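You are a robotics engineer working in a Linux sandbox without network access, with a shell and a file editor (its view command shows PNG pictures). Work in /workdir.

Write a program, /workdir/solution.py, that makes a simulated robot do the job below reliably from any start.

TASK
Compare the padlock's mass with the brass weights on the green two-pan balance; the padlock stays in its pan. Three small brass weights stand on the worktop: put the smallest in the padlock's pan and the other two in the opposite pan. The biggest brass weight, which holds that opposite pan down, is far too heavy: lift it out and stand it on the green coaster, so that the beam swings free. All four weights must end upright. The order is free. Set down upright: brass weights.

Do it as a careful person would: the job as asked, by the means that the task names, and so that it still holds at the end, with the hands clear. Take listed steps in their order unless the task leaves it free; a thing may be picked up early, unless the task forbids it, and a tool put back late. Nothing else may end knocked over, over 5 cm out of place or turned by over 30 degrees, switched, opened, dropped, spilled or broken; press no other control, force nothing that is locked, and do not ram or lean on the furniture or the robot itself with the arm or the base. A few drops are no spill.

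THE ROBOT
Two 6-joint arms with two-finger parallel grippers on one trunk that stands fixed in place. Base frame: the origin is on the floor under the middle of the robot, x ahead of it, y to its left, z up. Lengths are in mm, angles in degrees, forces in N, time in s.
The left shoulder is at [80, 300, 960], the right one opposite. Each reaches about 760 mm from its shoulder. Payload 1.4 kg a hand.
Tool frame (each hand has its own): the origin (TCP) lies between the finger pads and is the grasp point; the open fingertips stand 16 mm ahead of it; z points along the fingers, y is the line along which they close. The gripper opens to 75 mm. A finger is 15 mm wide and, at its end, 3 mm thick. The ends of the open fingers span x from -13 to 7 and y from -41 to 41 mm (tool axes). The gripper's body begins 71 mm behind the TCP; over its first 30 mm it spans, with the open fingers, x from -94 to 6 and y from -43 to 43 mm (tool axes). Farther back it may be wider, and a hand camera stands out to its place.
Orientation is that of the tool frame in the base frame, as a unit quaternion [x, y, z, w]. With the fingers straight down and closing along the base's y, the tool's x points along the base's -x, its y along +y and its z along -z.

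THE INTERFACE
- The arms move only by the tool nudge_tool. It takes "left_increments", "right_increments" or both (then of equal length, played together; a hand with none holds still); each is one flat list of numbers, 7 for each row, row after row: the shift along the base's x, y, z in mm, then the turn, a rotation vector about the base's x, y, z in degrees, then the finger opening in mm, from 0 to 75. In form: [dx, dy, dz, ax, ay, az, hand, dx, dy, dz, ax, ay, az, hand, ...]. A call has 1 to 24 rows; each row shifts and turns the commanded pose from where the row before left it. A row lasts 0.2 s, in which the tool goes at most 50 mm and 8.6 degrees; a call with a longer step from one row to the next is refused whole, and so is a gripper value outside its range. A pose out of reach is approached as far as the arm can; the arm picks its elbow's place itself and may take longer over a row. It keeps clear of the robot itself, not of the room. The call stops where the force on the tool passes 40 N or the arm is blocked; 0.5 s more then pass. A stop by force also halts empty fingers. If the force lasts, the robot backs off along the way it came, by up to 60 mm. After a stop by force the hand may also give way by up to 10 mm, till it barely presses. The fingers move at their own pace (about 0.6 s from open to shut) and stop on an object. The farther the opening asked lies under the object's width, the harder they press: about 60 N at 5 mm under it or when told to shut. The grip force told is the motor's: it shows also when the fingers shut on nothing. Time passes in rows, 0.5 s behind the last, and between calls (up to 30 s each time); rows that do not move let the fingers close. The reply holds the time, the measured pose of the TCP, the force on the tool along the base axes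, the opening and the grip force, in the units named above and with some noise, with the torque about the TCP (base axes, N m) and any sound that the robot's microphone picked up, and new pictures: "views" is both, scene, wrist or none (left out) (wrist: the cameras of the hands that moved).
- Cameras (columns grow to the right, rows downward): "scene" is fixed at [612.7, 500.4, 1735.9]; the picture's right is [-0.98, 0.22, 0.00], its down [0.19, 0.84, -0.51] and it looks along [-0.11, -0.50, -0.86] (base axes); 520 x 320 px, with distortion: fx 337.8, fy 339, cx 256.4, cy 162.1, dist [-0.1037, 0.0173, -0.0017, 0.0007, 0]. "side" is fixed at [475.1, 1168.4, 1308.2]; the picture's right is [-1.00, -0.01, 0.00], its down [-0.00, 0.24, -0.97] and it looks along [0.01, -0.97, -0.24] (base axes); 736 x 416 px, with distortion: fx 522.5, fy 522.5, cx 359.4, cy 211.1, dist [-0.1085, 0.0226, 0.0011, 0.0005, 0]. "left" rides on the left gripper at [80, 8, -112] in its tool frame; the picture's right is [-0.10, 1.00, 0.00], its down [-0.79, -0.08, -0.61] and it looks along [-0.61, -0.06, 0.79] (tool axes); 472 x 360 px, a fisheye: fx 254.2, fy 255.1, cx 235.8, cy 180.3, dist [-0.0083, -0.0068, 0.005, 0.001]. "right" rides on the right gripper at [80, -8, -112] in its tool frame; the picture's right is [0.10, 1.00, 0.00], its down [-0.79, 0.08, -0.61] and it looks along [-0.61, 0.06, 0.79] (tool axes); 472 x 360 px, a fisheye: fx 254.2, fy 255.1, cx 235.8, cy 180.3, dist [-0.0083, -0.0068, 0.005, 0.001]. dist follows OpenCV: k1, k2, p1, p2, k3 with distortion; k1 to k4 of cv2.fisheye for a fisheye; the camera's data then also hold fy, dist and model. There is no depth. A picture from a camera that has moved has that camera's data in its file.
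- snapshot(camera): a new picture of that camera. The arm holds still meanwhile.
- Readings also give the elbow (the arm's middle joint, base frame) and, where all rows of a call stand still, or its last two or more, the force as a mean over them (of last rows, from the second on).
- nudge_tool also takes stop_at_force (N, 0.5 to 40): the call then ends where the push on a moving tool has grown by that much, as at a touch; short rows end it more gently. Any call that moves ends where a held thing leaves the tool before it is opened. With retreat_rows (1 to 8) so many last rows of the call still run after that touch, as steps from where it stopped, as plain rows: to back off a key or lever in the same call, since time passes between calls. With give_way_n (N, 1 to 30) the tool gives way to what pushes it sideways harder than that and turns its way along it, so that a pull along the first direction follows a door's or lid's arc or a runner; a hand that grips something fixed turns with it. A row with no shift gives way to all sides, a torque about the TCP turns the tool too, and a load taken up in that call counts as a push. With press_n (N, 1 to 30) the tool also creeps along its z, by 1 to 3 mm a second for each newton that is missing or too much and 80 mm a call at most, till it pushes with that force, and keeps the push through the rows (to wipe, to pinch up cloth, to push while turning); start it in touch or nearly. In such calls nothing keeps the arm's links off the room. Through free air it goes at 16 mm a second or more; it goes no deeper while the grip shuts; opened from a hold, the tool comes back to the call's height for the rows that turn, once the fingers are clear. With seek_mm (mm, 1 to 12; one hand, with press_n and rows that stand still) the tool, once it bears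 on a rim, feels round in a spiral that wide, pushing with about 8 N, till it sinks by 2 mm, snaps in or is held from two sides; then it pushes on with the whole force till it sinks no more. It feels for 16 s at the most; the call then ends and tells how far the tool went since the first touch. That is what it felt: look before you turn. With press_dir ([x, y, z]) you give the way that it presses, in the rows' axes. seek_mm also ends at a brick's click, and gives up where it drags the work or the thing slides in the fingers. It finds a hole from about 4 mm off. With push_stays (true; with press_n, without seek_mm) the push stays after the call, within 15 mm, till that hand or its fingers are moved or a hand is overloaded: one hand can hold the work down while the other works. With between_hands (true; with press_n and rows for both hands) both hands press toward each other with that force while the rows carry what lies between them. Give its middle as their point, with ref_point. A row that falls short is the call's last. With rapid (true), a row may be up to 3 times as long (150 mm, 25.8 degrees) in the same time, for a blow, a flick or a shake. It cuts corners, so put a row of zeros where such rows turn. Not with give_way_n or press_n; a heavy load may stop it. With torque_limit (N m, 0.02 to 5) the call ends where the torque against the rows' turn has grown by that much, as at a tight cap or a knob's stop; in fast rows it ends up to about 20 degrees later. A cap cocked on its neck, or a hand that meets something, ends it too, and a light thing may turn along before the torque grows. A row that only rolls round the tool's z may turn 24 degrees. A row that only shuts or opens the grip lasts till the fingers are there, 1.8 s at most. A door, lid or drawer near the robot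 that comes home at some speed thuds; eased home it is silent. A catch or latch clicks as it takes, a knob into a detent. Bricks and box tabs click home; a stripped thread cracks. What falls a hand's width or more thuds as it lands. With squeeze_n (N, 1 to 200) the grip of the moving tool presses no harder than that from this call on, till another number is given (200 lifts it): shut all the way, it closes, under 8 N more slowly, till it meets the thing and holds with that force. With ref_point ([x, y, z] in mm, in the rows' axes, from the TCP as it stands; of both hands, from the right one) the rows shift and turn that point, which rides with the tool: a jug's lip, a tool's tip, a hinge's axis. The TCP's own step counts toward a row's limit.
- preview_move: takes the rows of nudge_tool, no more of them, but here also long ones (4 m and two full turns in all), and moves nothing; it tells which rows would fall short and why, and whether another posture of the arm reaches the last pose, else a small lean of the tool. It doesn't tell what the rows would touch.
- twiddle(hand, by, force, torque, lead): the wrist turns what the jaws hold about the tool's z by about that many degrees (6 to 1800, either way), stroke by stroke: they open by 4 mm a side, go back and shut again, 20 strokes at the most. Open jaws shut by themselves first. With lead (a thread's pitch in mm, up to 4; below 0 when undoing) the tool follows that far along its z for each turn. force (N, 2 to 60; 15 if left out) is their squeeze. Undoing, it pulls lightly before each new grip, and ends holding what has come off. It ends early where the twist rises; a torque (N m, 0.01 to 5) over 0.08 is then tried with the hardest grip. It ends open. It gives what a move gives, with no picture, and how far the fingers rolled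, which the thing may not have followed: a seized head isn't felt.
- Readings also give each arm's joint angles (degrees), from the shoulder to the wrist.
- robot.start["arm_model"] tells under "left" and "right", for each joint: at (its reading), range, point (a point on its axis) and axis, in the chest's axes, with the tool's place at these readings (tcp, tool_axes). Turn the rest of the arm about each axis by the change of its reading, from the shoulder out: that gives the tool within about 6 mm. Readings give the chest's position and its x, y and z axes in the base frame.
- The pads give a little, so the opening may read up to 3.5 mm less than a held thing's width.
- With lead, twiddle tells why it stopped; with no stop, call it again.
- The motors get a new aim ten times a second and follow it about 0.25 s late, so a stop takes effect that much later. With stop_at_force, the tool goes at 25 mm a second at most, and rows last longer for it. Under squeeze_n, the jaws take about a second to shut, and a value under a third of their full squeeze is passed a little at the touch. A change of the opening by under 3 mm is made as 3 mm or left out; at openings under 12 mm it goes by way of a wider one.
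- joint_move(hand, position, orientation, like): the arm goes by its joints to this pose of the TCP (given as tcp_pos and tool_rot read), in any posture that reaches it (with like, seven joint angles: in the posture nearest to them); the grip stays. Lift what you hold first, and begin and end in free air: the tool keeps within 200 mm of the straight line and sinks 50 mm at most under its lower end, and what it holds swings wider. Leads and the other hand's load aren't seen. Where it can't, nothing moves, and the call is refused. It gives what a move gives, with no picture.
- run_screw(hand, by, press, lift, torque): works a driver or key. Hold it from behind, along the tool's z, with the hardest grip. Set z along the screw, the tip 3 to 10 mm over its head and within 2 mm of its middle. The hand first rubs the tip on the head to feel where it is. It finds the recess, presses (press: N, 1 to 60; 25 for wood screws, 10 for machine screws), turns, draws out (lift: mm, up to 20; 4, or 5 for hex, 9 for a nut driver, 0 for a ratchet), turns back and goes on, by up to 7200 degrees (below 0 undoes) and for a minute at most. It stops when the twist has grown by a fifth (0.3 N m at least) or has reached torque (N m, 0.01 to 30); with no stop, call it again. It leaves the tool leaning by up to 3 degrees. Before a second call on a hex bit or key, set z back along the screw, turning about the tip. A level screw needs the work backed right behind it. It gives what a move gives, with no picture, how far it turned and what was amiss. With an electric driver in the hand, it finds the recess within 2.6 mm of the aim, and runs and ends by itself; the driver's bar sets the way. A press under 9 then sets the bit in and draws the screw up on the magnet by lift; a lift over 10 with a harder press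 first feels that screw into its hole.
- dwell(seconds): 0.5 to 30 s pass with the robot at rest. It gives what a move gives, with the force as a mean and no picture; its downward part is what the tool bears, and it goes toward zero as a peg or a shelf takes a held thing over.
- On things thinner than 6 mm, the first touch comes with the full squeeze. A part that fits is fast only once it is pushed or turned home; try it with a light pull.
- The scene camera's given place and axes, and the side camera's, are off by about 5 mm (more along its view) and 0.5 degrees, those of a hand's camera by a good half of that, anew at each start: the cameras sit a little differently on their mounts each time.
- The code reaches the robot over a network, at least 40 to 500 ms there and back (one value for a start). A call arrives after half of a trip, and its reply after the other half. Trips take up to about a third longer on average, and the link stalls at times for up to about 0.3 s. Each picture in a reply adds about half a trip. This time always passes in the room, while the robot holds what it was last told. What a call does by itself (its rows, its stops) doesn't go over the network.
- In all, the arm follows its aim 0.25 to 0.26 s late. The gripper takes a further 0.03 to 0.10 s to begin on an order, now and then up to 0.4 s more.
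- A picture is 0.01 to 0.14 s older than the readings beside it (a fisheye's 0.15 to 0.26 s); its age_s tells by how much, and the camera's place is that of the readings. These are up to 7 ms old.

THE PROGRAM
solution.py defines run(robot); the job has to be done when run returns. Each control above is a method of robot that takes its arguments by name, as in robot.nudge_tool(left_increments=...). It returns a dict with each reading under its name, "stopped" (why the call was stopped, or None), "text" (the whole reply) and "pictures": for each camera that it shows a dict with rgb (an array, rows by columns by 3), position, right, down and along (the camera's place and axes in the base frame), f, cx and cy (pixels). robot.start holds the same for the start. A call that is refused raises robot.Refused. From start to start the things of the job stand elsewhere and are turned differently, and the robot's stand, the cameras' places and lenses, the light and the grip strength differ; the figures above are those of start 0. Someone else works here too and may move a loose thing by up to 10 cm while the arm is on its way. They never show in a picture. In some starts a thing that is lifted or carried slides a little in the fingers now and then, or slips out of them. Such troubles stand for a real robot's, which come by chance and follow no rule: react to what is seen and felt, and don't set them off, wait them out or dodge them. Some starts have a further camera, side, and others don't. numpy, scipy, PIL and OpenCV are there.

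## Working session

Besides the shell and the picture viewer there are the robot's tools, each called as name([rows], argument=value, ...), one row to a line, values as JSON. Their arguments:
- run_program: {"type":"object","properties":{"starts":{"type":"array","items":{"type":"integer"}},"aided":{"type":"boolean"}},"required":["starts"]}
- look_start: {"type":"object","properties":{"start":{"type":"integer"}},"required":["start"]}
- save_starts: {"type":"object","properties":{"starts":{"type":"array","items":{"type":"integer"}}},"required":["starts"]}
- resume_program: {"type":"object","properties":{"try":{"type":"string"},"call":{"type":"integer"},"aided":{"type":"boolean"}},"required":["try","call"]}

Start 0 reads:
t: 0.0
left_tcp_pos: [396.6, 299.2, 884.7]
left_tool_rot: [0.003, 1.0, -0.005, -0.001]
left_force: [-0.5, 0.4, -0.5]
left_torque: [-0.02, -0.01, -0.01]
left_width: 75.0
left_finger_force: 0.1
left_joint angles: [-0.1, 26.8, 0.0, 93.2, 60.1, 89.4, -0.4]
left_elbow: [199.0, 300.2, 1196.2]
right_tcp_pos: [397.2, -299.9, 884.5]
right_tool_rot: [0.007, 1.0, 0.004, 0.0]
right_force: [-0.3, 0.2, -0.5]
right_torque: [0.0, -0.02, -0.02]
right_width: 75.0
right_finger_force: 0.0
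right_joint angles: [-0.2, 26.8, 0.0, 93.3, 59.9, 89.6, 0.6]
right_elbow: [199.0, -301.0, 1196.2]
chest position: [0.1, -0.1, 959.9]
chest axes: [[1.0, 0.0, 0.0], [0.0, 1.0, 0.0], [0.0, 0.0, 1.0]]
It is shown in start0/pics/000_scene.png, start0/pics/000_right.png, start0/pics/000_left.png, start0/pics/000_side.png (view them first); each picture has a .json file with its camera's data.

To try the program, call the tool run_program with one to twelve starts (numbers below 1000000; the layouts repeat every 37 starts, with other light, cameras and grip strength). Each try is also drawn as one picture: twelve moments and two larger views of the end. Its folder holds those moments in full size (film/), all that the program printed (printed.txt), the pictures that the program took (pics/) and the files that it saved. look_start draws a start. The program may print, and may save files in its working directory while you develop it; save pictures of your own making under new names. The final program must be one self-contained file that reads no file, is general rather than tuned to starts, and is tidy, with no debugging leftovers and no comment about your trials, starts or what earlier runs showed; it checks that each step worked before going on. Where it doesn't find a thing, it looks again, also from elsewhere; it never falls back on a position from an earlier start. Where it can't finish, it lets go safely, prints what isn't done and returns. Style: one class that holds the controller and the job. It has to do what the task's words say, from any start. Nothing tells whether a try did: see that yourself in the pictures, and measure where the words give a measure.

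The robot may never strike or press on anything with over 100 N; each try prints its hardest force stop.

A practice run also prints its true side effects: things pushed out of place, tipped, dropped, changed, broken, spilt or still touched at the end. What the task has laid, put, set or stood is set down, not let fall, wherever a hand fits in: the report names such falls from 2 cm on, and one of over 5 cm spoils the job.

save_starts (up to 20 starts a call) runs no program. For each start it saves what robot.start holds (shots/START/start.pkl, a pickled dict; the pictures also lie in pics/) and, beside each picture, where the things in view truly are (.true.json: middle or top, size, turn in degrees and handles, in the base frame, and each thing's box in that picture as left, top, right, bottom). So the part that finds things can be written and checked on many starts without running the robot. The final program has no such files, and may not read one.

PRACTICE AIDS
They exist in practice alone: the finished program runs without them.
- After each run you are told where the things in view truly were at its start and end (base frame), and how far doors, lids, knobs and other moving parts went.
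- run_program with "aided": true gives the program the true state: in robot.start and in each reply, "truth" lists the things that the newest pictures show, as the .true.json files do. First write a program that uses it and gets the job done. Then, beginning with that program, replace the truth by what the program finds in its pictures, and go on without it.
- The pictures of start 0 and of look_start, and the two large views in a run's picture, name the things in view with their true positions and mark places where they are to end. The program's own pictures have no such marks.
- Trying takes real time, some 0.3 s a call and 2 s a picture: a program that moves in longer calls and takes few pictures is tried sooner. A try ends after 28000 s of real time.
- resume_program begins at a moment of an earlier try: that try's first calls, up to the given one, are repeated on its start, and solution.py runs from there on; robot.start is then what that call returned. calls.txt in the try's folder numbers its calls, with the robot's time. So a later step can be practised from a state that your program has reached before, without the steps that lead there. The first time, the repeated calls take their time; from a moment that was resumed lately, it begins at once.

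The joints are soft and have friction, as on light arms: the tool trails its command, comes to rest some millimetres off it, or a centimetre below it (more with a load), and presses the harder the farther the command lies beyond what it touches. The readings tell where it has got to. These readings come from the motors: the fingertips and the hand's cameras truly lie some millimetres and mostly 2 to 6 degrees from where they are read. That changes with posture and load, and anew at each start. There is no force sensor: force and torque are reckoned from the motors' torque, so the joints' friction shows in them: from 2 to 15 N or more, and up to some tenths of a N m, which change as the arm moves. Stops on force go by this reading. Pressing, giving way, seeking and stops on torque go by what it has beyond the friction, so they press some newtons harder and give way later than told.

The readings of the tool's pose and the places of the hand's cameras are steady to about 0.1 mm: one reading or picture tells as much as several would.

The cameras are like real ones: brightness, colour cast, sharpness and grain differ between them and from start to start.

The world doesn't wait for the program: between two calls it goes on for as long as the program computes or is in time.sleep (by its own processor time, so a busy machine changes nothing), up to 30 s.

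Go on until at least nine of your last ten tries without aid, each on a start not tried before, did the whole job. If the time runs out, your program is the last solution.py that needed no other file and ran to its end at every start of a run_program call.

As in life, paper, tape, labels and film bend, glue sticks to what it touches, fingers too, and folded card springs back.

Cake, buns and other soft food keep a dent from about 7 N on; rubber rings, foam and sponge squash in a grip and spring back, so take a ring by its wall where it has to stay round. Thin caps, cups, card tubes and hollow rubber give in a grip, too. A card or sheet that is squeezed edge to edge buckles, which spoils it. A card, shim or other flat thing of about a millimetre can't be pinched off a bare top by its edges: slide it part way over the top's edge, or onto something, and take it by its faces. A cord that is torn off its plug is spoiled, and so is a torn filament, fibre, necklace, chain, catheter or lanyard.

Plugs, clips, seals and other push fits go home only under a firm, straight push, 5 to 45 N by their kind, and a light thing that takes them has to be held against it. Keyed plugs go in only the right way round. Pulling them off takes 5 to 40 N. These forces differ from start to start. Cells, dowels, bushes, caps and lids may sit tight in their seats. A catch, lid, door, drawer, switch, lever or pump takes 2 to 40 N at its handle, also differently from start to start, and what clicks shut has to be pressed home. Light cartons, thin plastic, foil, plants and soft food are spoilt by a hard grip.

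```bash
cd /workdir; ls -laR . | head -50; cat start0/pics/*.json; nproc; free -g; python3 -c "import sys, cv2, numpy, scipy; print(sys.version, cv2.__version__, numpy.__version__, scipy.__version__)"; pip list 2>/dev/null
```

```text
.:
total 16
drwxr-xr-x  4 agent agent 4096 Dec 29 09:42 .
drwxr-xr-x 22 root  root  4096 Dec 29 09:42 ..
drwxr-xr-x  2 agent agent 4096 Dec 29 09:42 pics
drwxr-xr-x  3 agent agent 4096 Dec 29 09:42 start0

./pics:
total 8
drwxr-xr-x 2 agent agent 4096 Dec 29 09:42 .
drwxr-xr-x 4 agent agent 4096 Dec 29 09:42 ..

./start0:
total 12
drwxr-xr-x 3 agent agent 4096 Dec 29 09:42 .
drwxr-xr-x 4 agent agent 4096 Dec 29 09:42 ..
drwxr-xr-x 2 agent agent 4096 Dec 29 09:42 pics

./start0/pics:
total 1140
drwxr-xr-x 2 agent agent   4096 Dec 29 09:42 .
drwxr-xr-x 3 agent agent   4096 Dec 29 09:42 ..
-rw-r--r-- 1 agent agent    270 Jan  1  1970 000_left.json
-rw-r--r-- 1 agent agent 221281 Jan  1  1970 000_left.png
-rw-r--r-- 1 agent agent    269 Jan  1  1970 000_right.json
-rw-r--r-- 1 agent agent 237650 Jan  1  1970 000_right.png
-rw-r--r-- 1 agent agent    275 Jan  1  1970 000_scene.json
-rw-r--r-- 1 agent agent 259333 Jan  1  1970 000_scene.png
-rw-r--r-- 1 agent agent    274 Jan  1  1970 000_side.json
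-rw-r--r-- 1 agent agent 412213 Jan  1  1970 000_side.png
{"position": [316.0, 309.1, 996.0], "right": [0.1026, 0.9947, -0.0102], "down": [0.7889, -0.075, 0.6101], "along": [0.606, -0.0707, -0.7923], "f": 254.2, "cx": 235.8, "cy": 180.3, "fy": 255.1, "dist": [-0.0083, -0.0068, 0.005, 0.001], "model": "fisheye", "age_s": 0.216}{"position": [315.9, -307.6, 995.3], "right": [-0.0828, 0.9965, 0.0068], "down": [0.7881, 0.0613, 0.6125], "along": [0.61, 0.0561, -0.7904], "f": 254.2, "cx": 235.8, "cy": 180.3, "fy": 255.1, "dist": [-0.0083, -0.0068, 0.005, 0.001], "model": "fisheye", "age_s": 0.229}{"position": [612.7, 500.4, 1735.9], "right": [-0.9754, 0.2205, 0.0], "down": [0.1891, 0.8366, -0.5142], "along": [-0.1134, -0.5015, -0.8577], "f": 337.8, "cx": 256.4, "cy": 162.1, "fy": 339.0, "dist": [-0.1037, 0.0173, -0.0017, 0.0007, 0], "model": "radial", "age_s": 0.098}{"position": [475.1, 1168.4, 1308.2], "right": [-0.9999, -0.0136, 0.0], "down": [-0.0032, 0.2389, -0.971], "along": [0.0132, -0.971, -0.2389], "f": 522.5, "cx": 359.4, "cy": 211.1, "fy": 522.5, "dist": [-0.1085, 0.0226, 0.0011, 0.0005, 0], "model": "radial", "age_s": 0.106}2
               total        used        free      shared  buff/cache   available
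Mem:               3           0           3           0           0           3
Swap:              0           0           0
3.13.15 (main, Aug  5 2026, 12:25:43) [GCC 15.3.0] 4.12.0 2.3.5 1.16.1
```

View /workdir/start0/pics/000_scene.png

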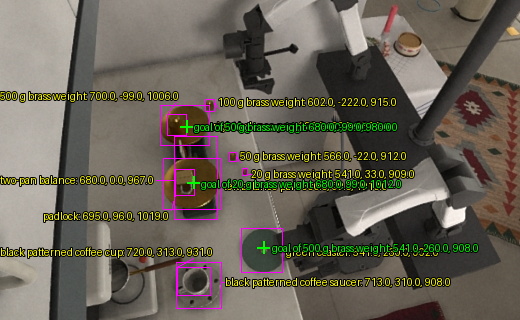

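View /workdir/start0/pics/000_right.png

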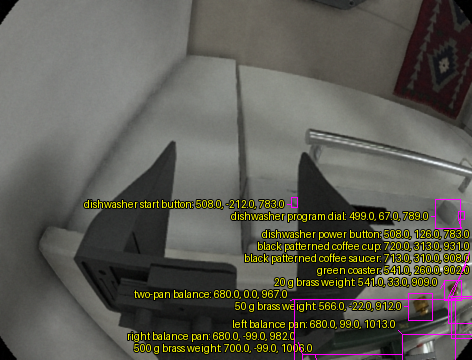

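View /workdir/start0/pics/000_left.png

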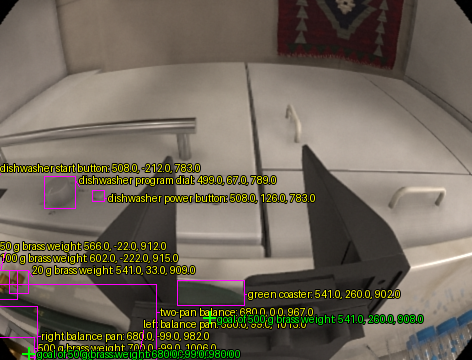

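View /workdir/start0/pics/000_side.png

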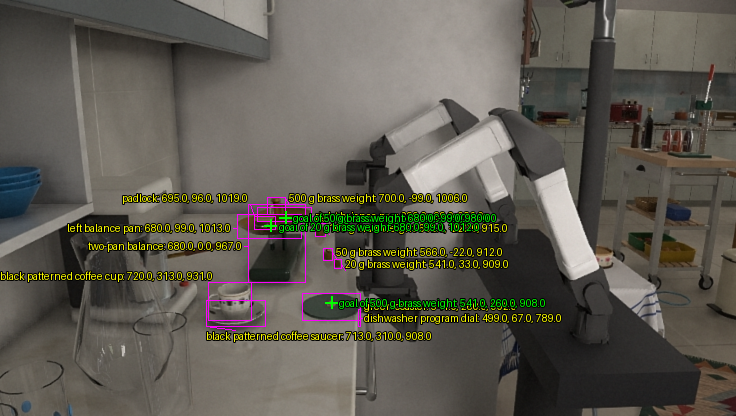

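save_starts(starts=[0,1,2,3,4,5,6,7,8,9,10,11,12,13,14,15,16,17,18,19])

```text
shots/0: start.pkl, pics/000_scene.true.json, pics/000_right.true.json, pics/000_left.true.json, pics/000_side.true.json
shots/1: start.pkl, pics/000_scene.true.json, pics/000_right.true.json, pics/000_left.true.json, pics/000_side.true.json
shots/2: start.pkl, pics/000_scene.true.json, pics/000_right.true.json, pics/000_left.true.json, pics/000_side.true.json
shots/3: start.pkl, pics/000_scene.true.json, pics/000_right.true.json, pics/000_left.true.json, pics/000_side.true.json
shots/4: start.pkl, pics/000_scene.true.json, pics/000_right.true.json, pics/000_left.true.json, pics/000_side.true.json
shots/5: start.pkl, pics/000_scene.true.json, pics/000_right.true.json, pics/000_left.true.json, pics/000_side.true.json
shots/6: start.pkl, pics/000_scene.true.json, pics/000_right.true.json, pics/000_left.true.json, pics/000_side.true.json
shots/7: start.pkl, pics/000_scene.true.json, pics/000_right.true.json, pics/000_left.true.json, pics/000_side.true.json
shots/8: start.pkl, pics/000_scene.true.json, pics/000_right.true.json, pics/000_left.true.json, pics/000_side.true.json
shots/9: start.pkl, pics/000_scene.true.json, pics/000_right.true.json, pics/000_left.true.json, pics/000_side.true.json
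shots/10: start.pkl, pics/000_scene.true.json, pics/000_right.true.json, pics/000_left.true.json, pics/000_side.true.json
shots/11: start.pkl, pics/000_scene.true.json, pics/000_right.true.json, pics/000_left.true.json, pics/000_side.true.json
shots/12: start.pkl, pics/000_scene.true.json, pics/000_right.true.json, pics/000_left.true.json, pics/000_side.true.json
shots/13: start.pkl, pics/000_scene.true.json, pics/000_right.true.json, pics/000_left.true.json, pics/000_side.true.json
shots/14: start.pkl, pics/000_scene.true.json, pics/000_right.true.json, pics/000_left.true.json, pics/000_side.true.json
shots/15: start.pkl, pics/000_scene.true.json, pics/000_right.true.json, pics/000_left.true.json, pics/000_side.true.json
shots/16: start.pkl, pics/000_scene.true.json, pics/000_right.true.json, pics/000_left.true.json, pics/000_side.true.json
shots/17: start.pkl, pics/000_scene.true.json, pics/000_right.true.json, pics/000_left.true.json, pics/000_side.true.json
shots/18: start.pkl, pics/000_scene.true.json, pics/000_right.true.json, pics/000_left.true.json, pics/000_side.true.json
shots/19: start.pkl, pics/000_scene.true.json, pics/000_right.true.json, pics/000_left.true.json, pics/000_side.true.json
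```

```bash
cd /workdir; ls shots/0 shots/0/pics; cat shots/0/pics/000_scene.true.json; echo; python3 -c "
import pickle
d=pickle.load(open('shots/0/start.pkl','rb'))
for k,v in d.items():
    if k=='pictures':
        for c,p in v.items(): print(c,{a:(b if a!='rgb' else b.shape) for a,b in p.items()})
    else: print(k,repr(v))
"
```

```text
shots/0:
pics
start.pkl

shots/0/pics:
000_left.json
000_left.png
000_left.true.json
000_right.json
000_right.png
000_right.true.json
000_scene.json
000_scene.png
000_scene.true.json
000_side.json
000_side.png
000_side.true.json
{"time_s": 0.0, "things": [{"name": "20 g brass weight", "centre": [541.0, 33.0, 909.0], "size": [15.0, 15.0, 18.0], "yaw": -29.0, "tilt": 0, "foot_top_z": [900.0, 918.0], "box": [242, 168, 247, 175]}, {"name": "left balance pan", "top": [680.0, 99.0, 1012.0], "size": [80.0, 80.0], "yaw": -90.0}, {"name": "100 g brass weight", "centre": [602.0, -222.0, 915.0], "size": [26.0, 26.0, 30.0], "yaw": -81.0, "tilt": 0, "foot_top_z": [900.0, 930.0], "box": [205, 99, 214, 111]}, {"name": "right balance pan", "top": [680.0, -99.0, 980.0], "size": [80.0, 80.0], "yaw": -90.0}, {"name": "50 g brass weight", "centre": [566.0, -22.0, 912.0], "size": [21.0, 21.0, 24.0], "yaw": -48.0, "tilt": 0, "foot_top_z": [900.0, 924.0], "box": [229, 152, 236, 161]}, {"name": "500 g brass weight", "centre": [700.0, -99.0, 1006.0], "size": [45.0, 45.0, 52.0], "yaw": 0.0, "tilt": 0, "foot_top_z": [980.0, 1032.0], "box": [167, 114, 186, 135]}, {"name": "green coaster", "centre": [541.0, 260.0, 902.0], "size": [110.0, 110.0, 5.0], "yaw": 16.0, "tilt": 0, "foot_top_z": [900.0, 905.0], "box": [241, 228, 282, 272]}, {"name": "dishwasher start button", "centre": [508.0, -212.0, 783.0], "handles": [[506.0, -212.0, 783.0]], "moves": "slides", "axis":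 [1.0, 0.0, 0.0], "now": -0.0, "shut_open": [0.0, 2.0]}, {"name": "dishwasher power button", "centre": [508.0, 126.0, 783.0], "handles": [[506.0, 126.0, 783.0]], "moves": "slides", "axis": [1.0, 0.0, 0.0], "now": -0.0, "shut_open": [0.0, 2.0]}, {"name": "dishwasher program dial", "centre": [499.0, 67.0, 789.0], "handles": [[496.0, 67.0, 789.0]], "moves": "turns", "axis": [1.0, 0.0, 0.0], "pivot": [510.0, 67.0, 789.0], "now": 0.0, "shut_open": [0.0, 240.0]}, {"name": "black patterned coffee saucer", "centre": [713.0, 310.0, 908.0], "size": [99.0, 101.0, 16.0], "yaw": 0.0, "tilt": 0, "foot_top_z": [900.0, 916.0], "box": [176, 262, 221, 308]}, {"name": "black patterned coffee cup", "centre": [720.0, 313.0, 931.0], "size": [74.0, 57.0, 52.0], "yaw": 19.0, "tilt": 0, "foot_top_z": [905.0, 957.0], "box": [177, 267, 210, 295]}, {"name": "right balance pan", "centre": [680.0, -99.0, 982.0], "moves": "turns", "axis": [1.0, 0.0, 0.0], "pivot": [680.0, -99.0, 949.0], "now": -9.0, "shut_open": [-12.0, 12.0], "box": [160, 105, 209, 145]}, {"name": "left balance pan", "centre": [680.0, 99.0, 1013.0], "moves": "turns", "axis": [1.0, 0.0, 0.0], "pivot": [680.0, 99.0, 981.0], "now": -9.0, "shut_open": [-12.0, 12.0], "box": [163, 158, 220, 209]}, {"name": "padlock", "centre": [695.0, 96.0, 1019.0], "size": [40.0, 62.0, 15.0], "yaw": 0.0, "tilt": 0, "foot_top_z": [1012.0, 1027.0], "box": [175, 169, 194, 195]}, {"name": "two-pan balance", "centre": [680.0, 0.0, 967.0], "size": [280.0, 90.0, 135.0], "yaw": -90.0, "tilt": 0, "foot_top_z": [900.0, 1035.0], "box": [174, 136, 217, 219]}]}
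stopped None
text 't: 0.0\nleft_tcp_pos: [396.6, 299.2, 884.7]\nleft_tool_rot: [0.003, 1.0, -0.005, -0.001]\nleft_force: [-0.5, 0.4, -0.5]\nleft_torque: [-0.02, -0.01, -0.01]\nleft_width: 75.0\nleft_finger_force: 0.1\nleft_joint angles: [-0.1, 26.8, 0.0, 93.2, 60.1, 89.4, -0.4]\nleft_elbow: [199.0, 300.2, 1196.2]\nright_tcp_pos: [397.2, -299.9, 884.5]\nright_tool_rot: [0.007, 1.0, 0.004, 0.0]\nright_force: [-0.3, 0.2, -0.5]\nright_torque: [0.0, -0.02, -0.02]\nright_width: 75.0\nright_finger_force: 0.0\nright_joint angles: [-0.2, 26.8, 0.0, 93.3, 59.9, 89.6, 0.6]\nright_elbow: [199.0, -301.0, 1196.2]\nchest position: [0.1, -0.1, 959.9]\nchest axes: [[1.0, 0.0, 0.0], [0.0, 1.0, 0.0], [0.0, 0.0, 1.0]]'
t 0.0
left_tcp_pos [396.6, 299.2, 884.7]
left_tool_rot [0.003, 1.0, -0.005, -0.001]
left_force [-0.5, 0.4, -0.5]
left_torque [-0.02, -0.01, -0.01]
left_width 75.0
left_finger_force 0.1
left_joint angles [-0.1, 26.8, 0.0, 93.2, 60.1, 89.4, -0.4]
left_elbow [199.0, 300.2, 1196.2]
right_tcp_pos [397.2, -299.9, 884.5]
right_tool_rot [0.007, 1.0, 0.004, 0.0]
right_force [-0.3, 0.2, -0.5]
right_torque [0.0, -0.02, -0.02]
right_width 75.0
right_finger_force 0.0
right_joint angles [-0.2, 26.8, 0.0, 93.3, 59.9, 89.6, 0.6]
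right_elbow [199.0, -301.0, 1196.2]
chest position [0.1, -0.1, 959.9]
chest axes [[1.0, 0.0, 0.0], [0.0, 1.0, 0.0], [0.0, 0.0, 1.0]]
scene {'position': array([ 612.7,  500.4, 1735.9]), 'right': array([-0.9754,  0.2205,  0.    ]), 'down': array([ 0.1891,  0.8366, -0.5142]), 'along': array([-0.1134, -0.5015, -0.8577]), 'f': 337.8, 'cx': 256.4, 'cy': 162.1, 'fy': 339.0, 'dist': array([-0.1037,  0.0173, -0.0017,  0.0007,  0.    ]), 'model': 'radial', 'age_s': 0.098, 'rgb': (320, 520, 3)}
right {'position': array([ 315.9, -307.6,  995.3]), 'right': array([-0.0828,  0.9965,  0.0068]), 'down': array([0.7881, 0.0613, 0.6125]), 'along': array([ 0.61  ,  0.0561, -0.7904]), 'f': 254.2, 'cx': 235.8, 'cy': 180.3, 'fy': 255.1, 'dist': array([-0.0083, -0.0068,  0.005 ,  0.001 ]), 'model': 'fisheye', 'age_s': 0.229, 'rgb': (360, 472, 3)}
left {'position': array([316. , 309.1, 996. ]), 'right': array([ 0.1026,  0.9947, -0.0102]), 'down': array([ 0.7889, -0.075 ,  0.6101]), 'along': array([ 0.606 , -0.0707, -0.7923]), 'f': 254.2, 'cx': 235.8, 'cy': 180.3, 'fy': 255.1, 'dist': array([-0.0083, -0.0068,  0.005 ,  0.001 ]), 'model': 'fisheye', 'age_s': 0.216, 'rgb': (360, 472, 3)}
side {'position': array([ 475.1, 1168.4, 1308.2]), 'right': array([-0.9999, -0.0136,  0.    ]), 'down': array([-0.0032,  0.2389, -0.971 ]), 'along': array([ 0.0132, -0.971 , -0.2389]), 'f': 522.5, 'cx': 359.4, 'cy': 211.1, 'fy': 522.5, 'dist': array([-0.1085,  0.0226,  0.0011,  0.0005,  0.    ]), 'model': 'radial', 'age_s': 0.106, 'rgb': (416, 736, 3)}
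arm_model {'left': {'at': [-0.14, 26.8, 0.0, 93.24, 60.1, 89.39, -0.4], 'range': [[-148.0, 173.0], [-88.0, 118.0], [0.0, 0.0], [2.0, 175.0], [-88.0, 88.0], [2.0, 178.0], [-118.0, 118.0]], 'point': [[60.0, 300.0, -40.9], [80.0, 300.0, 0.0], [80.0, 300.0, 0.0], [199.0, 300.3, 235.6], [441.2, 300.9, 164.9], [480.5, 301.0, 90.8], [440.9, 300.5, 55.6]], 'axis': [[0.0, 0.0, -1.0], [-0.0024, 1.0, 0.0], [0.0, 0.0, 0.0], [-0.0024, 1.0, 0.0], [-0.0024, 1.0, 0.0], [1.0, 0.0024, -0.0025], [0.0025, 0.0107, 0.9999]], 'slides': [False, False, False, False, False, False, False], 'tcp': [396.6, 299.3, -75.3], 'tool_axes': [[-1.0, 0.0046, 0.0025], [0.0046, 0.9999, -0.0108], [-0.0025, -0.0107, -0.9999]]}, 'right': {'at': [-0.24, 26.78, 0.0, 93.26, 59.91, 89.63, 0.57], 'range': [[-148.0, 173.0], [-88.0, 118.0], [0.0, 0.0], [2.0, 175.0], [-88.0, 88.0], [2.0, 178.0], [-118.0, 118.0]], 'point': [[60.0, -300.0, -40.9], [80.0, -300.1, 0.0], [80.0, -300.1, 0.0], [199.0, -300.6, 235.7], [441.1, -301.6, 165.0], [480.6, -301.8, 91.0], [441.2, -301.4, 55.7]], 'axis': [[0.0, 0.0, 1.0], [0.0043, 1.0, 0.0], [0.0, 0.0, 0.0], [0.0043, 1.0, 0.0], [0.0043, 1.0, 0.0], [-1.0, 0.0043, -0.0008], [0.0009, 0.0064, -1.0]], 'slides': [False, False, False, False, False, False, False], 'tcp': [397.3, -299.9, -75.4], 'tool_axes': [[-0.9999, 0.0143, -0.0008], [0.0143, 0.9999, 0.0064], [0.0009, 0.0064, -1.0]]}}
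```

save_starts(starts=[20,21,22,23,24,25,26,27,28,29,30,31,32,33,34,35,36])

```text
shots/20: start.pkl, pics/000_scene.true.json, pics/000_right.true.json, pics/000_left.true.json, pics/000_side.true.json
shots/21: start.pkl, pics/000_scene.true.json, pics/000_right.true.json, pics/000_left.true.json, pics/000_side.true.json
shots/22: start.pkl, pics/000_scene.true.json, pics/000_right.true.json, pics/000_left.true.json, pics/000_side.true.json
shots/23: start.pkl, pics/000_scene.true.json, pics/000_right.true.json, pics/000_left.true.json, pics/000_side.true.json
shots/24: start.pkl, pics/000_scene.true.json, pics/000_right.true.json, pics/000_left.true.json, pics/000_side.true.json
shots/25: start.pkl, pics/000_scene.true.json, pics/000_right.true.json, pics/000_left.true.json, pics/000_side.true.json
shots/26: start.pkl, pics/000_scene.true.json, pics/000_right.true.json, pics/000_left.true.json, pics/000_side.true.json
shots/27: start.pkl, pics/000_scene.true.json, pics/000_right.true.json, pics/000_left.true.json, pics/000_side.true.json
shots/28: start.pkl, pics/000_scene.true.json, pics/000_right.true.json, pics/000_left.true.json, pics/000_side.true.json
shots/29: start.pkl, pics/000_scene.true.json, pics/000_right.true.json, pics/000_left.true.json, pics/000_side.true.json
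shots/30: start.pkl, pics/000_scene.true.json, pics/000_right.true.json, pics/000_left.true.json, pics/000_side.true.json
shots/31: start.pkl, pics/000_scene.true.json, pics/000_right.true.json, pics/000_left.true.json, pics/000_side.true.json
shots/32: start.pkl, pics/000_scene.true.json, pics/000_right.true.json, pics/000_left.true.json, pics/000_side.true.json
shots/33: start.pkl, pics/000_scene.true.json, pics/000_right.true.json, pics/000_left.true.json, pics/000_side.true.json
shots/34: start.pkl, pics/000_scene.true.json, pics/000_right.true.json, pics/000_left.true.json, pics/000_side.true.json
shots/35: start.pkl, pics/000_scene.true.json, pics/000_right.true.json, pics/000_left.true.json, pics/000_side.true.json
shots/36: start.pkl, pics/000_scene.true.json, pics/000_right.true.json, pics/000_left.true.json, pics/000_side.true.json
```

```bash
cd /workdir; mkdir -p dev; cat > dev/summ.py <<'E'
import json,pickle,numpy as np,sys
for s in range(37):
    d=pickle.load(open(f'shots/{s}/start.pkl','rb'))
    T={}
    for c in d['pictures']:
        for t in json.load(open(f'shots/{s}/pics/000_{c}.true.json'))['things']:
            if 'size' in t and 'centre' in t: T[t['name']]=t
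    print('==',s,list(d['pictures']),'scene',d['pictures']['scene']['position'],d['pictures']['scene']['rgb'].shape,round(d['pictures']['scene']['f']),'L',d['left_tcp_pos'],'chest',d['chest position'][2], d['pictures']['left']['rgb'].shape,d['pictures']['left']['f'])
    print('   ','; '.join(f"{n.replace(' brass weight','')} {[int(v) for v in t['centre']]} {[int(v) for v in t['size']]} y{int(t['yaw'])}" for n,t in sorted(T.items())))
E
python3 dev/summ.py
```

```text
== 0 ['scene', 'right', 'left', 'side'] scene [ 612.7  500.4 1735.9] (320, 520, 3) 338 L [396.6, 299.2, 884.7] chest 959.9 (360, 472, 3) 254.2
    100 g [602, -222, 915] [26, 26, 30] y-81; 20 g [541, 33, 909] [15, 15, 18] y-29; 50 g [566, -22, 912] [21, 21, 24] y-48; 500 g [700, -99, 1006] [45, 45, 52] y0; black patterned coffee cup [720, 313, 931] [74, 57, 52] y19; black patterned coffee saucer [713, 310, 908] [99, 101, 16] y0; green coaster [541, 260, 902] [110, 110, 5] y16; padlock [695, 96, 1019] [40, 62, 15] y0; two-pan balance [680, 0, 967] [280, 90, 135] y-90
== 1 ['scene', 'right', 'left', 'side'] scene [ 612.1  688.6 2033.6] (320, 520, 3) 395 L [397.4, 299.6, 884.7] chest 959.9 (360, 472, 3) 254.2
    100 g [623, -223, 915] [26, 26, 30] y58; 20 g [512, 153, 909] [15, 15, 18] y-44; 50 g [575, -104, 912] [21, 21, 24] y-2; 500 g [700, -99, 1006] [45, 45, 52] y0; black patterned coffee cup [720, 313, 931] [74, 57, 52] y19; black patterned coffee saucer [713, 310, 908] [99, 101, 16] y0; green coaster [542, 277, 902] [110, 110, 5] y-88; padlock [695, 96, 1019] [40, 62, 15] y0; two-pan balance [680, 0, 967] [280, 90, 135] y-90
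== 2 ['scene', 'right', 'left', 'side'] scene [ 460.1  607.  1681.3] (320, 520, 3) 320 L [397.6, 297.6, 884.7] chest 960.0 (360, 472, 3) 254.2
    100 g [547, -104, 915] [26, 26, 30] y-134; 20 g [554, 89, 909] [15, 15, 18] y-133; 50 g [596, -126, 912] [21, 21, 24] y-115; 500 g [700, -99, 1006] [45, 45, 52] y0; black patterned coffee cup [720, 313, 931] [74, 57, 52] y19; black patterned coffee saucer [713, 310, 908] [99, 101, 16] y0; green coaster [545, 285, 902] [110, 110, 5] y-69; padlock [695, 96, 1019] [40, 62, 15] y0; two-pan balance [680, 0, 967] [280, 90, 135] y-90
== 3 ['scene', 'right', 'left', 'side'] scene [ 588.7  930.5 1766.2] (320, 520, 3) 395 L [399.3, 299.6, 885.3] chest 960.0 (360, 472, 3) 254.2
    100 g [564, -117, 915] [26, 26, 30] y-138; 20 g [516, -46, 909] [15, 15, 18] y91; 50 g [555, -38, 912] [21, 21, 24] y-126; 500 g [700, -99, 1006] [45, 45, 52] y0; black patterned coffee cup [720, 313, 931] [74, 57, 52] y19; black patterned coffee saucer [713, 310, 908] [99, 101, 16] y0; green coaster [548, 198, 902] [110, 110, 5] y-89; padlock [695, 96, 1019] [40, 62, 15] y0; two-pan balance [680, 0, 967] [280, 90, 135] y-90
== 4 ['scene', 'right', 'left', 'side'] scene [ 615.6  561.4 1672.7] (320, 520, 3) 332 L [396.6, 299.9, 885.0] chest 960.0 (360, 472, 3) 254.2
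    100 g [650, -225, 915] [26, 26, 30] y110; 20 g [574, 41, 909] [15, 15, 18] y130; 50 g [529, -162, 912] [21, 21, 24] y-167; 500 g [700, -99, 1006] [45, 45, 52] y0; black patterned coffee cup [720, 313, 931] [74, 57, 52] y19; black patterned coffee saucer [713, 310, 908] [99, 101, 16] y0; green coaster [533, 260, 902] [110, 110, 5] y-1; padlock [695, 96, 1019] [40, 62, 15] y0; two-pan balance [680, 0, 967] [280, 90, 135] y-90
== 5 ['scene', 'right', 'left', 'side'] scene [ 517.   651.  1600.7] (320, 520, 3) 321 L [396.9, 300.5, 888.1] chest 960.0 (360, 472, 3) 254.2
    100 g [686, -238, 915] [26, 26, 30] y-118; 20 g [515, 117, 909] [15, 15, 18] y50; 50 g [576, -91, 912] [21, 21, 24] y-73; 500 g [700, -99, 1006] [45, 45, 52] y0; black patterned coffee cup [720, 313, 931] [74, 57, 52] y19; black patterned coffee saucer [713, 310, 908] [99, 101, 16] y0; green coaster [548, 252, 902] [110, 110, 5] y-138; padlock [695, 96, 1019] [40, 62, 15] y0; two-pan balance [680, 0, 967] [280, 90, 135] y-90
== 6 ['scene', 'right', 'left', 'side'] scene [ 610.1  677.2 1522.3] (320, 520, 3) 328 L [393.3, 298.3, 892.0] chest 960.2 (360, 472, 3) 254.2
    100 g [522, -106, 915] [26, 26, 30] y21; 20 g [585, 102, 909] [15, 15, 18] y104; 50 g [514, -15, 912] [21, 21, 24] y162; 500 g [700, -99, 1006] [45, 45, 52] y0; black patterned coffee cup [720, 313, 931] [74, 57, 52] y19; black patterned coffee saucer [713, 310, 908] [99, 101, 16] y0; green coaster [545, 239, 902] [110, 110, 5] y-172; padlock [695, 96, 1019] [40, 62, 15] y0; two-pan balance [680, 0, 967] [280, 90, 135] y-90
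== 7 ['scene', 'right', 'left', 'side'] scene [ 126.9  424.4 1670.1] (320, 520, 3) 395 L [398.5, 298.9, 885.4] chest 960.0 (360, 472, 3) 254.2
    100 g [549, -124, 915] [26, 26, 30] y96; 20 g [540, 105, 909] [15, 15, 18] y23; 50 g [576, -13, 912] [21, 21, 24] y-101; 500 g [700, -99, 1006] [45, 45, 52] y0; black patterned coffee cup [720, 313, 931] [74, 57, 52] y19; black patterned coffee saucer [713, 310, 908] [99, 101, 16] y0; green coaster [542, 243, 902] [110, 110, 5] y16; padlock [695, 96, 1019] [40, 62, 15] y0; two-pan balance [680, 0, 967] [280, 90, 135] y-90
== 8 ['scene', 'right', 'left', 'side'] scene [ 231.4  426.5 1715.2] (320, 520, 3) 298 L [396.9, 300.7, 885.7] chest 960.0 (360, 472, 3) 254.2
    100 g [510, -177, 915] [26, 26, 30] y-108; 20 g [547, 64, 909] [15, 15, 18] y46; 50 g [580, -132, 912] [21, 21, 24] y41; 500 g [700, -149, 1006] [45, 45, 52] y0; black patterned coffee cup [720, 263, 931] [74, 57, 52] y19; black patterned coffee saucer [713, 260, 908] [99, 101, 16] y0; green coaster [548, 212, 902] [110, 110, 5] y-107; two-pan balance [680, -50, 967] [280, 90, 135] y-90
== 9 ['scene', 'right', 'left', 'side'] scene [ 529.5  626.3 1593.1] (320, 520, 3) 352 L [398.1, 299.4, 885.1] chest 959.8 (360, 472, 3) 254.2
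    100 g [610, -184, 915] [26, 26, 30] y109; 20 g [586, -8, 909] [15, 15, 18] y97; 50 g [529, -95, 912] [21, 21, 24] y42; 500 g [700, -99, 1006] [45, 45, 52] y0; black patterned coffee cup [720, 313, 931] [74, 57, 52] y19; black patterned coffee saucer [713, 310, 908] [99, 101, 16] y0; green coaster [529, 197, 902] [110, 110, 5] y1; padlock [695, 96, 1019] [40, 62, 15] y0; two-pan balance [680, 0, 967] [280, 90, 135] y-90
== 10 ['scene', 'right', 'left', 'side'] scene [ 292.5  448.5 1725.3] (320, 520, 3) 346 L [393.2, 302.9, 889.1] chest 960.1 (360, 472, 3) 254.2
    100 g [586, -84, 915] [26, 26, 30] y160; 20 g [597, 140, 909] [15, 15, 18] y-77; 50 g [599, -152, 912] [21, 21, 24] y-98; 500 g [700, -149, 1006] [45, 45, 52] y0; black patterned coffee cup [720, 263, 931] [74, 57, 52] y19; black patterned coffee saucer [713, 260, 908] [99, 101, 16] y0; green coaster [562, 216, 902] [110, 110, 5] y-97; two-pan balance [680, -50, 967] [280, 90, 135] y-90
== 11 ['scene', 'right', 'left', 'side'] scene [ 104.5 -356.1 1680.6] (320, 520, 3) 395 L [396.9, 297.4, 885.1] chest 960.1 (360, 472, 3) 254.2
    100 g [662, -275, 915] [26, 26, 30] y167; 20 g [593, -90, 909] [15, 15, 18] y12; 50 g [524, -194, 912] [21, 21, 24] y172; 500 g [700, -149, 1006] [45, 45, 52] y0; black patterned coffee cup [720, 263, 931] [74, 57, 52] y19; black patterned coffee saucer [713, 260, 908] [99, 101, 16] y0; green coaster [583, 216, 902] [110, 110, 5] y0; two-pan balance [680, -50, 967] [280, 90, 135] y-90
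== 12 ['scene', 'right', 'left', 'side'] scene [ 455.5  733.5 1528.6] (320, 520, 3) 326 L [396.9, 300.1, 886.0] chest 960.1 (360, 472, 3) 254.2
    100 g [584, -209, 915] [26, 26, 30] y-100; 20 g [549, -38, 909] [15, 15, 18] y150; 50 g [575, -81, 912] [21, 21, 24] y179; 500 g [700, -99, 1006] [45, 45, 52] y0; black patterned coffee cup [720, 313, 931] [74, 57, 52] y19; black patterned coffee saucer [713, 310, 908] [99, 101, 16] y0; green coaster [572, 279, 902] [110, 110, 5] y-38; padlock [695, 96, 1019] [40, 62, 15] y0; two-pan balance [680, 0, 967] [280, 90, 135] y-90
== 13 ['scene', 'right', 'left', 'side'] scene [ 504.   660.4 1637.2] (320, 520, 3) 317 L [396.4, 303.3, 885.4] chest 960.1 (360, 472, 3) 254.2
    100 g [583, -266, 915] [26, 26, 30] y146; 20 g [510, -26, 909] [15, 15, 18] y-43; 50 g [552, -128, 912] [21, 21, 24] y-12; 500 g [700, -99, 1006] [45, 45, 52] y0; black patterned coffee cup [720, 313, 931] [74, 57, 52] y19; black patterned coffee saucer [713, 310, 908] [99, 101, 16] y0; green coaster [565, 284, 902] [110, 110, 5] y33; padlock [695, 96, 1019] [40, 62, 15] y0; two-pan balance [680, 0, 967] [280, 90, 135] y-90
== 14 ['scene', 'right', 'left', 'side'] scene [ 555.3  674.5 1548.1] (320, 520, 3) 329 L [394.1, 300.7, 889.1] chest 960.2 (360, 472, 3) 254.2
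    100 g [618, -222, 915] [26, 26, 30] y129; 20 g [580, 130, 909] [15, 15, 18] y-174; 50 g [552, -37, 912] [21, 21, 24] y-160; 500 g [700, -99, 1006] [45, 45, 52] y0; black patterned coffee cup [720, 313, 931] [74, 57, 52] y19; black patterned coffee saucer [713, 310, 908] [99, 101, 16] y0; green coaster [562, 240, 902] [110, 110, 5] y14; padlock [695, 96, 1019] [40, 62, 15] y0; two-pan balance [680, 0, 967] [280, 90, 135] y-90
== 15 ['scene', 'right', 'left', 'side'] scene [ 629.7  595.  1696.3] (320, 520, 3) 320 L [393.5, 300.5, 892.4] chest 960.0 (360, 472, 3) 254.2
    100 g [543, -177, 915] [26, 26, 30] y15; 20 g [577, 115, 909] [15, 15, 18] y-174; 50 g [592, 21, 912] [21, 21, 24] y160; 500 g [700, -99, 1006] [45, 45, 52] y0; black patterned coffee cup [720, 313, 931] [74, 57, 52] y19; black patterned coffee saucer [713, 310, 908] [99, 101, 16] y0; green coaster [573, 283, 902] [110, 110, 5] y-45; padlock [695, 96, 1019] [40, 62, 15] y0; two-pan balance [680, 0, 967] [280, 90, 135] y-90
== 16 ['scene', 'right', 'left', 'side'] scene [ 494.2  486.9 1727.1] (320, 520, 3) 343 L [396.7, 303.0, 884.7] chest 960.0 (360, 472, 3) 254.2
    100 g [571, -275, 915] [26, 26, 30] y-180; 20 g [505, -61, 909] [15, 15, 18] y13; 50 g [586, -79, 912] [21, 21, 24] y3; 500 g [700, -149, 1006] [45, 45, 52] y0; black patterned coffee cup [720, 263, 931] [74, 57, 52] y19; black patterned coffee saucer [713, 260, 908] [99, 101, 16] y0; green coaster [539, 202, 902] [110, 110, 5] y-88; two-pan balance [680, -50, 967] [280, 90, 135] y-90
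== 17 ['scene', 'right', 'left', 'side'] scene [ 526.6  821.8 1944.1] (320, 520, 3) 395 L [397.7, 303.5, 886.0] chest 960.0 (360, 472, 3) 254.2
    100 g [568, -244, 915] [26, 26, 30] y55; 20 g [498, -64, 909] [15, 15, 18] y144; 50 g [574, -92, 912] [21, 21, 24] y179; 500 g [700, -149, 1006] [45, 45, 52] y0; black patterned coffee cup [720, 263, 931] [74, 57, 52] y19; black patterned coffee saucer [713, 260, 908] [99, 101, 16] y0; green coaster [569, 253, 902] [110, 110, 5] y-53; two-pan balance [680, -50, 967] [280, 90, 135] y-90
== 18 ['scene', 'right', 'left', 'side'] scene [ 263.5  577.9 1693.2] (320, 520, 3) 325 L [396.6, 300.8, 886.4] chest 959.8 (360, 472, 3) 254.2
    100 g [562, -119, 915] [26, 26, 30] y116; 20 g [533, 42, 909] [15, 15, 18] y-71; 50 g [546, -181, 912] [21, 21, 24] y-106; 500 g [700, -99, 1006] [45, 45, 52] y0; black patterned coffee cup [720, 313, 931] [74, 57, 52] y19; black patterned coffee saucer [713, 310, 908] [99, 101, 16] y0; green coaster [549, 320, 902] [110, 110, 5] y-105; padlock [695, 96, 1019] [40, 62, 15] y0; two-pan balance [680, 0, 967] [280, 90, 135] y-90
== 19 ['scene', 'right', 'left', 'side'] scene [ 547.3  531.5 1729.2] (320, 520, 3) 325 L [393.8, 301.5, 890.3] chest 960.0 (360, 472, 3) 254.2
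    100 g [584, -290, 915] [26, 26, 30] y121; 20 g [573, 110, 909] [15, 15, 18] y-141; 50 g [539, -128, 912] [21, 21, 24] y-40; 500 g [700, -99, 1006] [45, 45, 52] y0; black patterned coffee cup [720, 313, 931] [74, 57, 52] y19; black patterned coffee saucer [713, 310, 908] [99, 101, 16] y0; green coaster [579, 272, 902] [110, 110, 5] y71; padlock [695, 96, 1019] [40, 62, 15] y0; two-pan balance [680, 0, 967] [280, 90, 135] y-90
== 20 ['scene', 'right', 'left', 'side'] scene [ 290.2  641.7 1631.1] (320, 520, 3) 324 L [393.0, 300.9, 891.6] chest 960.1 (360, 472, 3) 254.2
    100 g [618, -214, 915] [26, 26, 30] y64; 20 g [564, 86, 909] [15, 15, 18] y132; 50 g [583, -65, 912] [21, 21, 24] y-105; 500 g [700, -99, 1006] [45, 45, 52] y0; black patterned coffee cup [720, 313, 931] [74, 57, 52] y19; black patterned coffee saucer [713, 310, 908] [99, 101, 16] y0; green coaster [574, 300, 902] [110, 110, 5] y143; padlock [695, 96, 1019] [40, 62, 15] y0; two-pan balance [680, 0, 967] [280, 90, 135] y-90
== 21 ['scene', 'right', 'left', 'side'] scene [ 331.9  699.7 1565.1] (320, 520, 3) 327 L [396.8, 299.6, 884.4] chest 960.1 (360, 472, 3) 254.2
    100 g [662, -245, 915] [26, 26, 30] y81; 20 g [595, 181, 909] [15, 15, 18] y-66; 50 g [549, -116, 912] [21, 21, 24] y86; 500 g [700, -99, 1006] [45, 45, 52] y0; black patterned coffee cup [720, 313, 931] [74, 57, 52] y19; black patterned coffee saucer [713, 310, 908] [99, 101, 16] y0; green coaster [579, 305, 902] [110, 110, 5] y98; padlock [695, 96, 1019] [40, 62, 15] y0; two-pan balance [680, 0, 967] [280, 90, 135] y-90
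== 22 ['scene', 'right', 'left', 'side'] scene [ 431.8  507.7 1715.9] (320, 520, 3) 342 L [398.8, 302.5, 886.2] chest 960.0 (360, 472, 3) 254.2
    100 g [690, -229, 915] [26, 26, 30] y-157; 20 g [605, 72, 909] [15, 15, 18] y-107; 50 g [599, -22, 912] [21, 21, 24] y-75; 500 g [700, -99, 1006] [45, 45, 52] y0; black patterned coffee cup [720, 313, 931] [74, 57, 52] y19; black patterned coffee saucer [713, 310, 908] [99, 101, 16] y0; green coaster [564, 242, 902] [110, 110, 5] y-83; padlock [695, 96, 1019] [40, 62, 15] y0; two-pan balance [680, 0, 967] [280, 90, 135] y-90
== 23 ['scene', 'right', 'left', 'side'] scene [ 108.2 -322.3 1741.6] (320, 520, 3) 395 L [397.9, 299.9, 884.9] chest 959.9 (360, 472, 3) 254.2
    100 g [650, -204, 915] [26, 26, 30] y-108; 20 g [499, 91, 909] [15, 15, 18] y-48; 50 g [592, -23, 912] [21, 21, 24] y-87; 500 g [700, -99, 1006] [45, 45, 52] y0; black patterned coffee cup [720, 313, 931] [74, 57, 52] y19; black patterned coffee saucer [713, 310, 908] [99, 101, 16] y0; green coaster [547, 291, 902] [110, 110, 5] y129; padlock [695, 96, 1019] [40, 62, 15] y0; two-pan balance [680, 0, 967] [280, 90, 135] y-90
== 24 ['scene', 'right', 'left', 'side'] scene [ 609.7  485.1 1736.3] (320, 520, 3) 343 L [397.5, 300.4, 885.5] chest 960.0 (360, 472, 3) 254.2
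    100 g [527, -108, 915] [26, 26, 30] y8; 20 g [534, 121, 909] [15, 15, 18] y-66; 50 g [661, -170, 912] [21, 21, 24] y70; 500 g [700, -99, 1006] [45, 45, 52] y0; black patterned coffee cup [720, 313, 931] [74, 57, 52] y19; black patterned coffee saucer [713, 310, 908] [99, 101, 16] y0; green coaster [544, 248, 902] [110, 110, 5] y-107; padlock [695, 96, 1019] [40, 62, 15] y0; two-pan balance [680, 0, 967] [280, 90, 135] y-90
== 25 ['scene', 'right', 'left', 'side'] scene [ 607.8  626.4 1588.7] (320, 520, 3) 344 L [398.4, 303.0, 885.9] chest 959.9 (360, 472, 3) 254.2
    100 g [520, -149, 915] [26, 26, 30] y100; 20 g [529, 47, 909] [15, 15, 18] y-77; 50 g [527, -95, 912] [21, 21, 24] y-45; 500 g [700, -99, 1006] [45, 45, 52] y0; black patterned coffee cup [720, 313, 931] [74, 57, 52] y19; black patterned coffee saucer [713, 310, 908] [99, 101, 16] y0; green coaster [540, 203, 902] [110, 110, 5] y160; padlock [695, 96, 1019] [40, 62, 15] y0; two-pan balance [680, 0, 967] [280, 90, 135] y-90
== 26 ['scene', 'right', 'left', 'side'] scene [ 612.1  925.2 1782.6] (320, 520, 3) 395 L [397.5, 300.4, 886.1] chest 960.0 (360, 472, 3) 254.2
    100 g [511, -183, 915] [26, 26, 30] y18; 20 g [561, 33, 909] [15, 15, 18] y-143; 50 g [560, -159, 912] [21, 21, 24] y-114; 500 g [700, -99, 1006] [45, 45, 52] y0; black patterned coffee cup [720, 313, 931] [74, 57, 52] y19; black patterned coffee saucer [713, 310, 908] [99, 101, 16] y0; green coaster [554, 178, 902] [110, 110, 5] y-85; padlock [695, 96, 1019] [40, 62, 15] y0; two-pan balance [680, 0, 967] [280, 90, 135] y-90
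== 27 ['scene', 'right', 'left', 'side'] scene [ 356.6  604.9 1595.8] (320, 520, 3) 342 L [397.5, 297.3, 885.0] chest 959.9 (360, 472, 3) 254.2
    100 g [639, -272, 915] [26, 26, 30] y-44; 20 g [517, 73, 909] [15, 15, 18] y141; 50 g [547, -124, 912] [21, 21, 24] y48; 500 g [700, -149, 1006] [45, 45, 52] y0; black patterned coffee cup [720, 263, 931] [74, 57, 52] y19; black patterned coffee saucer [713, 260, 908] [99, 101, 16] y0; green coaster [554, 194, 902] [110, 110, 5] y146; two-pan balance [680, -50, 967] [280, 90, 135] y-90
== 28 ['scene', 'right', 'left', 'side'] scene [ 418.9  683.  1520. ] (320, 520, 3) 361 L [398.8, 299.1, 885.0] chest 959.9 (360, 472, 3) 254.2
    100 g [535, -186, 915] [26, 26, 30] y104; 20 g [601, -10, 909] [15, 15, 18] y-178; 50 g [602, -139, 912] [21, 21, 24] y-137; 500 g [700, -149, 1006] [45, 45, 52] y0; black patterned coffee cup [720, 263, 931] [74, 57, 52] y19; black patterned coffee saucer [713, 260, 908] [99, 101, 16] y0; green coaster [588, 188, 902] [110, 110, 5] y85; two-pan balance [680, -50, 967] [280, 90, 135] y-90
== 29 ['scene', 'right', 'left', 'side'] scene [ 508.5  551.1 1681.8] (320, 520, 3) 331 L [398.2, 300.0, 884.6] chest 960.1 (360, 472, 3) 254.2
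    100 g [524, -255, 915] [26, 26, 30] y-48; 20 g [564, -119, 909] [15, 15, 18] y17; 50 g [521, -188, 912] [21, 21, 24] y-3; 500 g [700, -149, 1006] [45, 45, 52] y0; black patterned coffee cup [720, 263, 931] [74, 57, 52] y19; black patterned coffee saucer [713, 260, 908] [99, 101, 16] y0; green coaster [563, 206, 902] [110, 110, 5] y-19; two-pan balance [680, -50, 967] [280, 90, 135] y-90
== 30 ['scene', 'right', 'left', 'side'] scene [ 602.2  542.5 1694.2] (320, 520, 3) 331 L [397.2, 302.3, 884.8] chest 960.0 (360, 472, 3) 254.2
    100 g [645, -228, 915] [26, 26, 30] y-23; 20 g [587, -38, 909] [15, 15, 18] y84; 50 g [545, -32, 912] [21, 21, 24] y-164; 500 g [700, -99, 1006] [45, 45, 52] y0; black patterned coffee cup [720, 313, 931] [74, 57, 52] y19; black patterned coffee saucer [713, 310, 908] [99, 101, 16] y0; green coaster [564, 233, 902] [110, 110, 5] y136; padlock [695, 96, 1019] [40, 62, 15] y0; two-pan balance [680, 0, 967] [280, 90, 135] y-90
== 31 ['scene', 'right', 'left', 'side'] scene [ 482.2  706.2 1484.5] (320, 520, 3) 333 L [398.0, 297.9, 885.1] chest 960.1 (360, 472, 3) 254.2
    100 g [534, -349, 915] [26, 26, 30] y0; 20 g [606, 89, 909] [15, 15, 18] y23; 50 g [528, -71, 912] [21, 21, 24] y83; 500 g [700, -149, 1006] [45, 45, 52] y0; black patterned coffee cup [720, 263, 931] [74, 57, 52] y19; black patterned coffee saucer [713, 260, 908] [99, 101, 16] y0; green coaster [574, 216, 902] [110, 110, 5] y62; two-pan balance [680, -50, 967] [280, 90, 135] y-90
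== 32 ['scene', 'right', 'left', 'side'] scene [ 514.   549.1 1738.6] (320, 520, 3) 306 L [398.3, 302.7, 885.4] chest 960.0 (360, 472, 3) 254.2
    100 g [543, -314, 915] [26, 26, 30] y43; 20 g [572, 35, 909] [15, 15, 18] y20; 50 g [554, -181, 912] [21, 21, 24] y130; 500 g [700, -149, 1006] [45, 45, 52] y0; black patterned coffee cup [720, 263, 931] [74, 57, 52] y19; black patterned coffee saucer [713, 260, 908] [99, 101, 16] y0; green coaster [558, 288, 902] [110, 110, 5] y-132; two-pan balance [680, -50, 967] [280, 90, 135] y-90
== 33 ['scene', 'right', 'left', 'side'] scene [ 466.5  576.3 1668.7] (320, 520, 3) 327 L [398.3, 297.3, 885.7] chest 960.1 (360, 472, 3) 254.2
    100 g [616, -224, 915] [26, 26, 30] y-135; 20 g [540, 79, 909] [15, 15, 18] y-39; 50 g [534, 11, 912] [21, 21, 24] y-129; 500 g [700, -99, 1006] [45, 45, 52] y0; black patterned coffee cup [720, 313, 931] [74, 57, 52] y19; black patterned coffee saucer [713, 310, 908] [99, 101, 16] y0; green coaster [561, 247, 902] [110, 110, 5] y-19; padlock [695, 96, 1019] [40, 62, 15] y0; two-pan balance [680, 0, 967] [280, 90, 135] y-90
== 34 ['scene', 'right', 'left', 'side'] scene [ 454.1  758.7 2005.4] (320, 520, 3) 395 L [397.0, 301.6, 885.1] chest 959.9 (360, 472, 3) 254.2
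    100 g [575, -240, 915] [26, 26, 30] y-137; 20 g [504, 40, 909] [15, 15, 18] y42; 50 g [516, -207, 912] [21, 21, 24] y-30; 500 g [700, -99, 1006] [45, 45, 52] y0; black patterned coffee cup [720, 313, 931] [74, 57, 52] y19; black patterned coffee saucer [713, 310, 908] [99, 101, 16] y0; green coaster [547, 283, 902] [110, 110, 5] y-19; padlock [695, 96, 1019] [40, 62, 15] y0; two-pan balance [680, 0, 967] [280, 90, 135] y-90
== 35 ['scene', 'right', 'left', 'side'] scene [ 126.8  564.3 1640.3] (320, 520, 3) 329 L [398.0, 302.8, 885.6] chest 960.0 (360, 472, 3) 254.2
    100 g [655, -235, 915] [26, 26, 30] y13; 20 g [522, -85, 909] [15, 15, 18] y112; 50 g [555, 13, 912] [21, 21, 24] y175; 500 g [700, -99, 1006] [45, 45, 52] y0; black patterned coffee cup [720, 313, 931] [74, 57, 52] y19; black patterned coffee saucer [713, 310, 908] [99, 101, 16] y0; green coaster [551, 313, 902] [110, 110, 5] y-42; padlock [695, 96, 1019] [40, 62, 15] y0; two-pan balance [680, 0, 967] [280, 90, 135] y-90
== 36 ['scene', 'right', 'left', 'side'] scene [ 412.6  682.5 1518.7] (320, 520, 3) 363 L [397.1, 302.5, 885.7] chest 960.0 (360, 472, 3) 254.2
    100 g [598, -150, 915] [26, 26, 30] y-90; 20 g [612, 25, 909] [15, 15, 18] y-177; 50 g [566, -98, 912] [21, 21, 24] y-86; 500 g [700, -149, 1006] [45, 45, 52] y0; black patterned coffee cup [720, 263, 931] [74, 57, 52] y19; black patterned coffee saucer [713, 260, 908] [99, 101, 16] y0; green coaster [541, 170, 902] [110, 110, 5] y-108; two-pan balance [680, -50, 967] [280, 90, 135] y-90
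```

```bash
cd /workdir; cat > dev/mont.py <<'E'
import cv2,numpy as np,sys,pickle
def mont(ims,cols,scale=1):
    h=max(i.shape[0] for i in ims);w=max(i.shape[1] for i in ims)
    rows=(len(ims)+cols-1)//cols
    M=np.zeros((rows*h,cols*w,3),np.uint8)
    for k,i in enumerate(ims):
        M[k//cols*h:k//cols*h+i.shape[0],k%cols*w:k%cols*w+i.shape[1]]=i
    if scale!=1: M=cv2.resize(M,None,fx=scale,fy=scale,interpolation=cv2.INTER_CUBIC if scale>1 else cv2.INTER_AREA)
    return M
if __name__=='__main__':
    ims=[]
    for s in range(12):
        d=pickle.load(open(f'shots/{s}/start.pkl','rb'))
        im=d['pictures']['scene']['rgb'][:,:,::-1].copy()
        cv2.putText(im,str(s),(5,20),0,0.7,(0,255,255),2)
        ims.append(im)
    cv2.imwrite('dev/m.png',mont(ims,3))
    d=pickle.load(open(f'shots/0/start.pkl','rb'))
    a=d['pictures']['scene']['rgb'][80:320,130:330,::-1]
    b=d['pictures']['side']['rgb'][150:390,180:400,::-1]
    cv2.imwrite('dev/m2.png',mont([a,b],2,3.5))
E
python3 dev/mont.py
```

```text
(no output)
```

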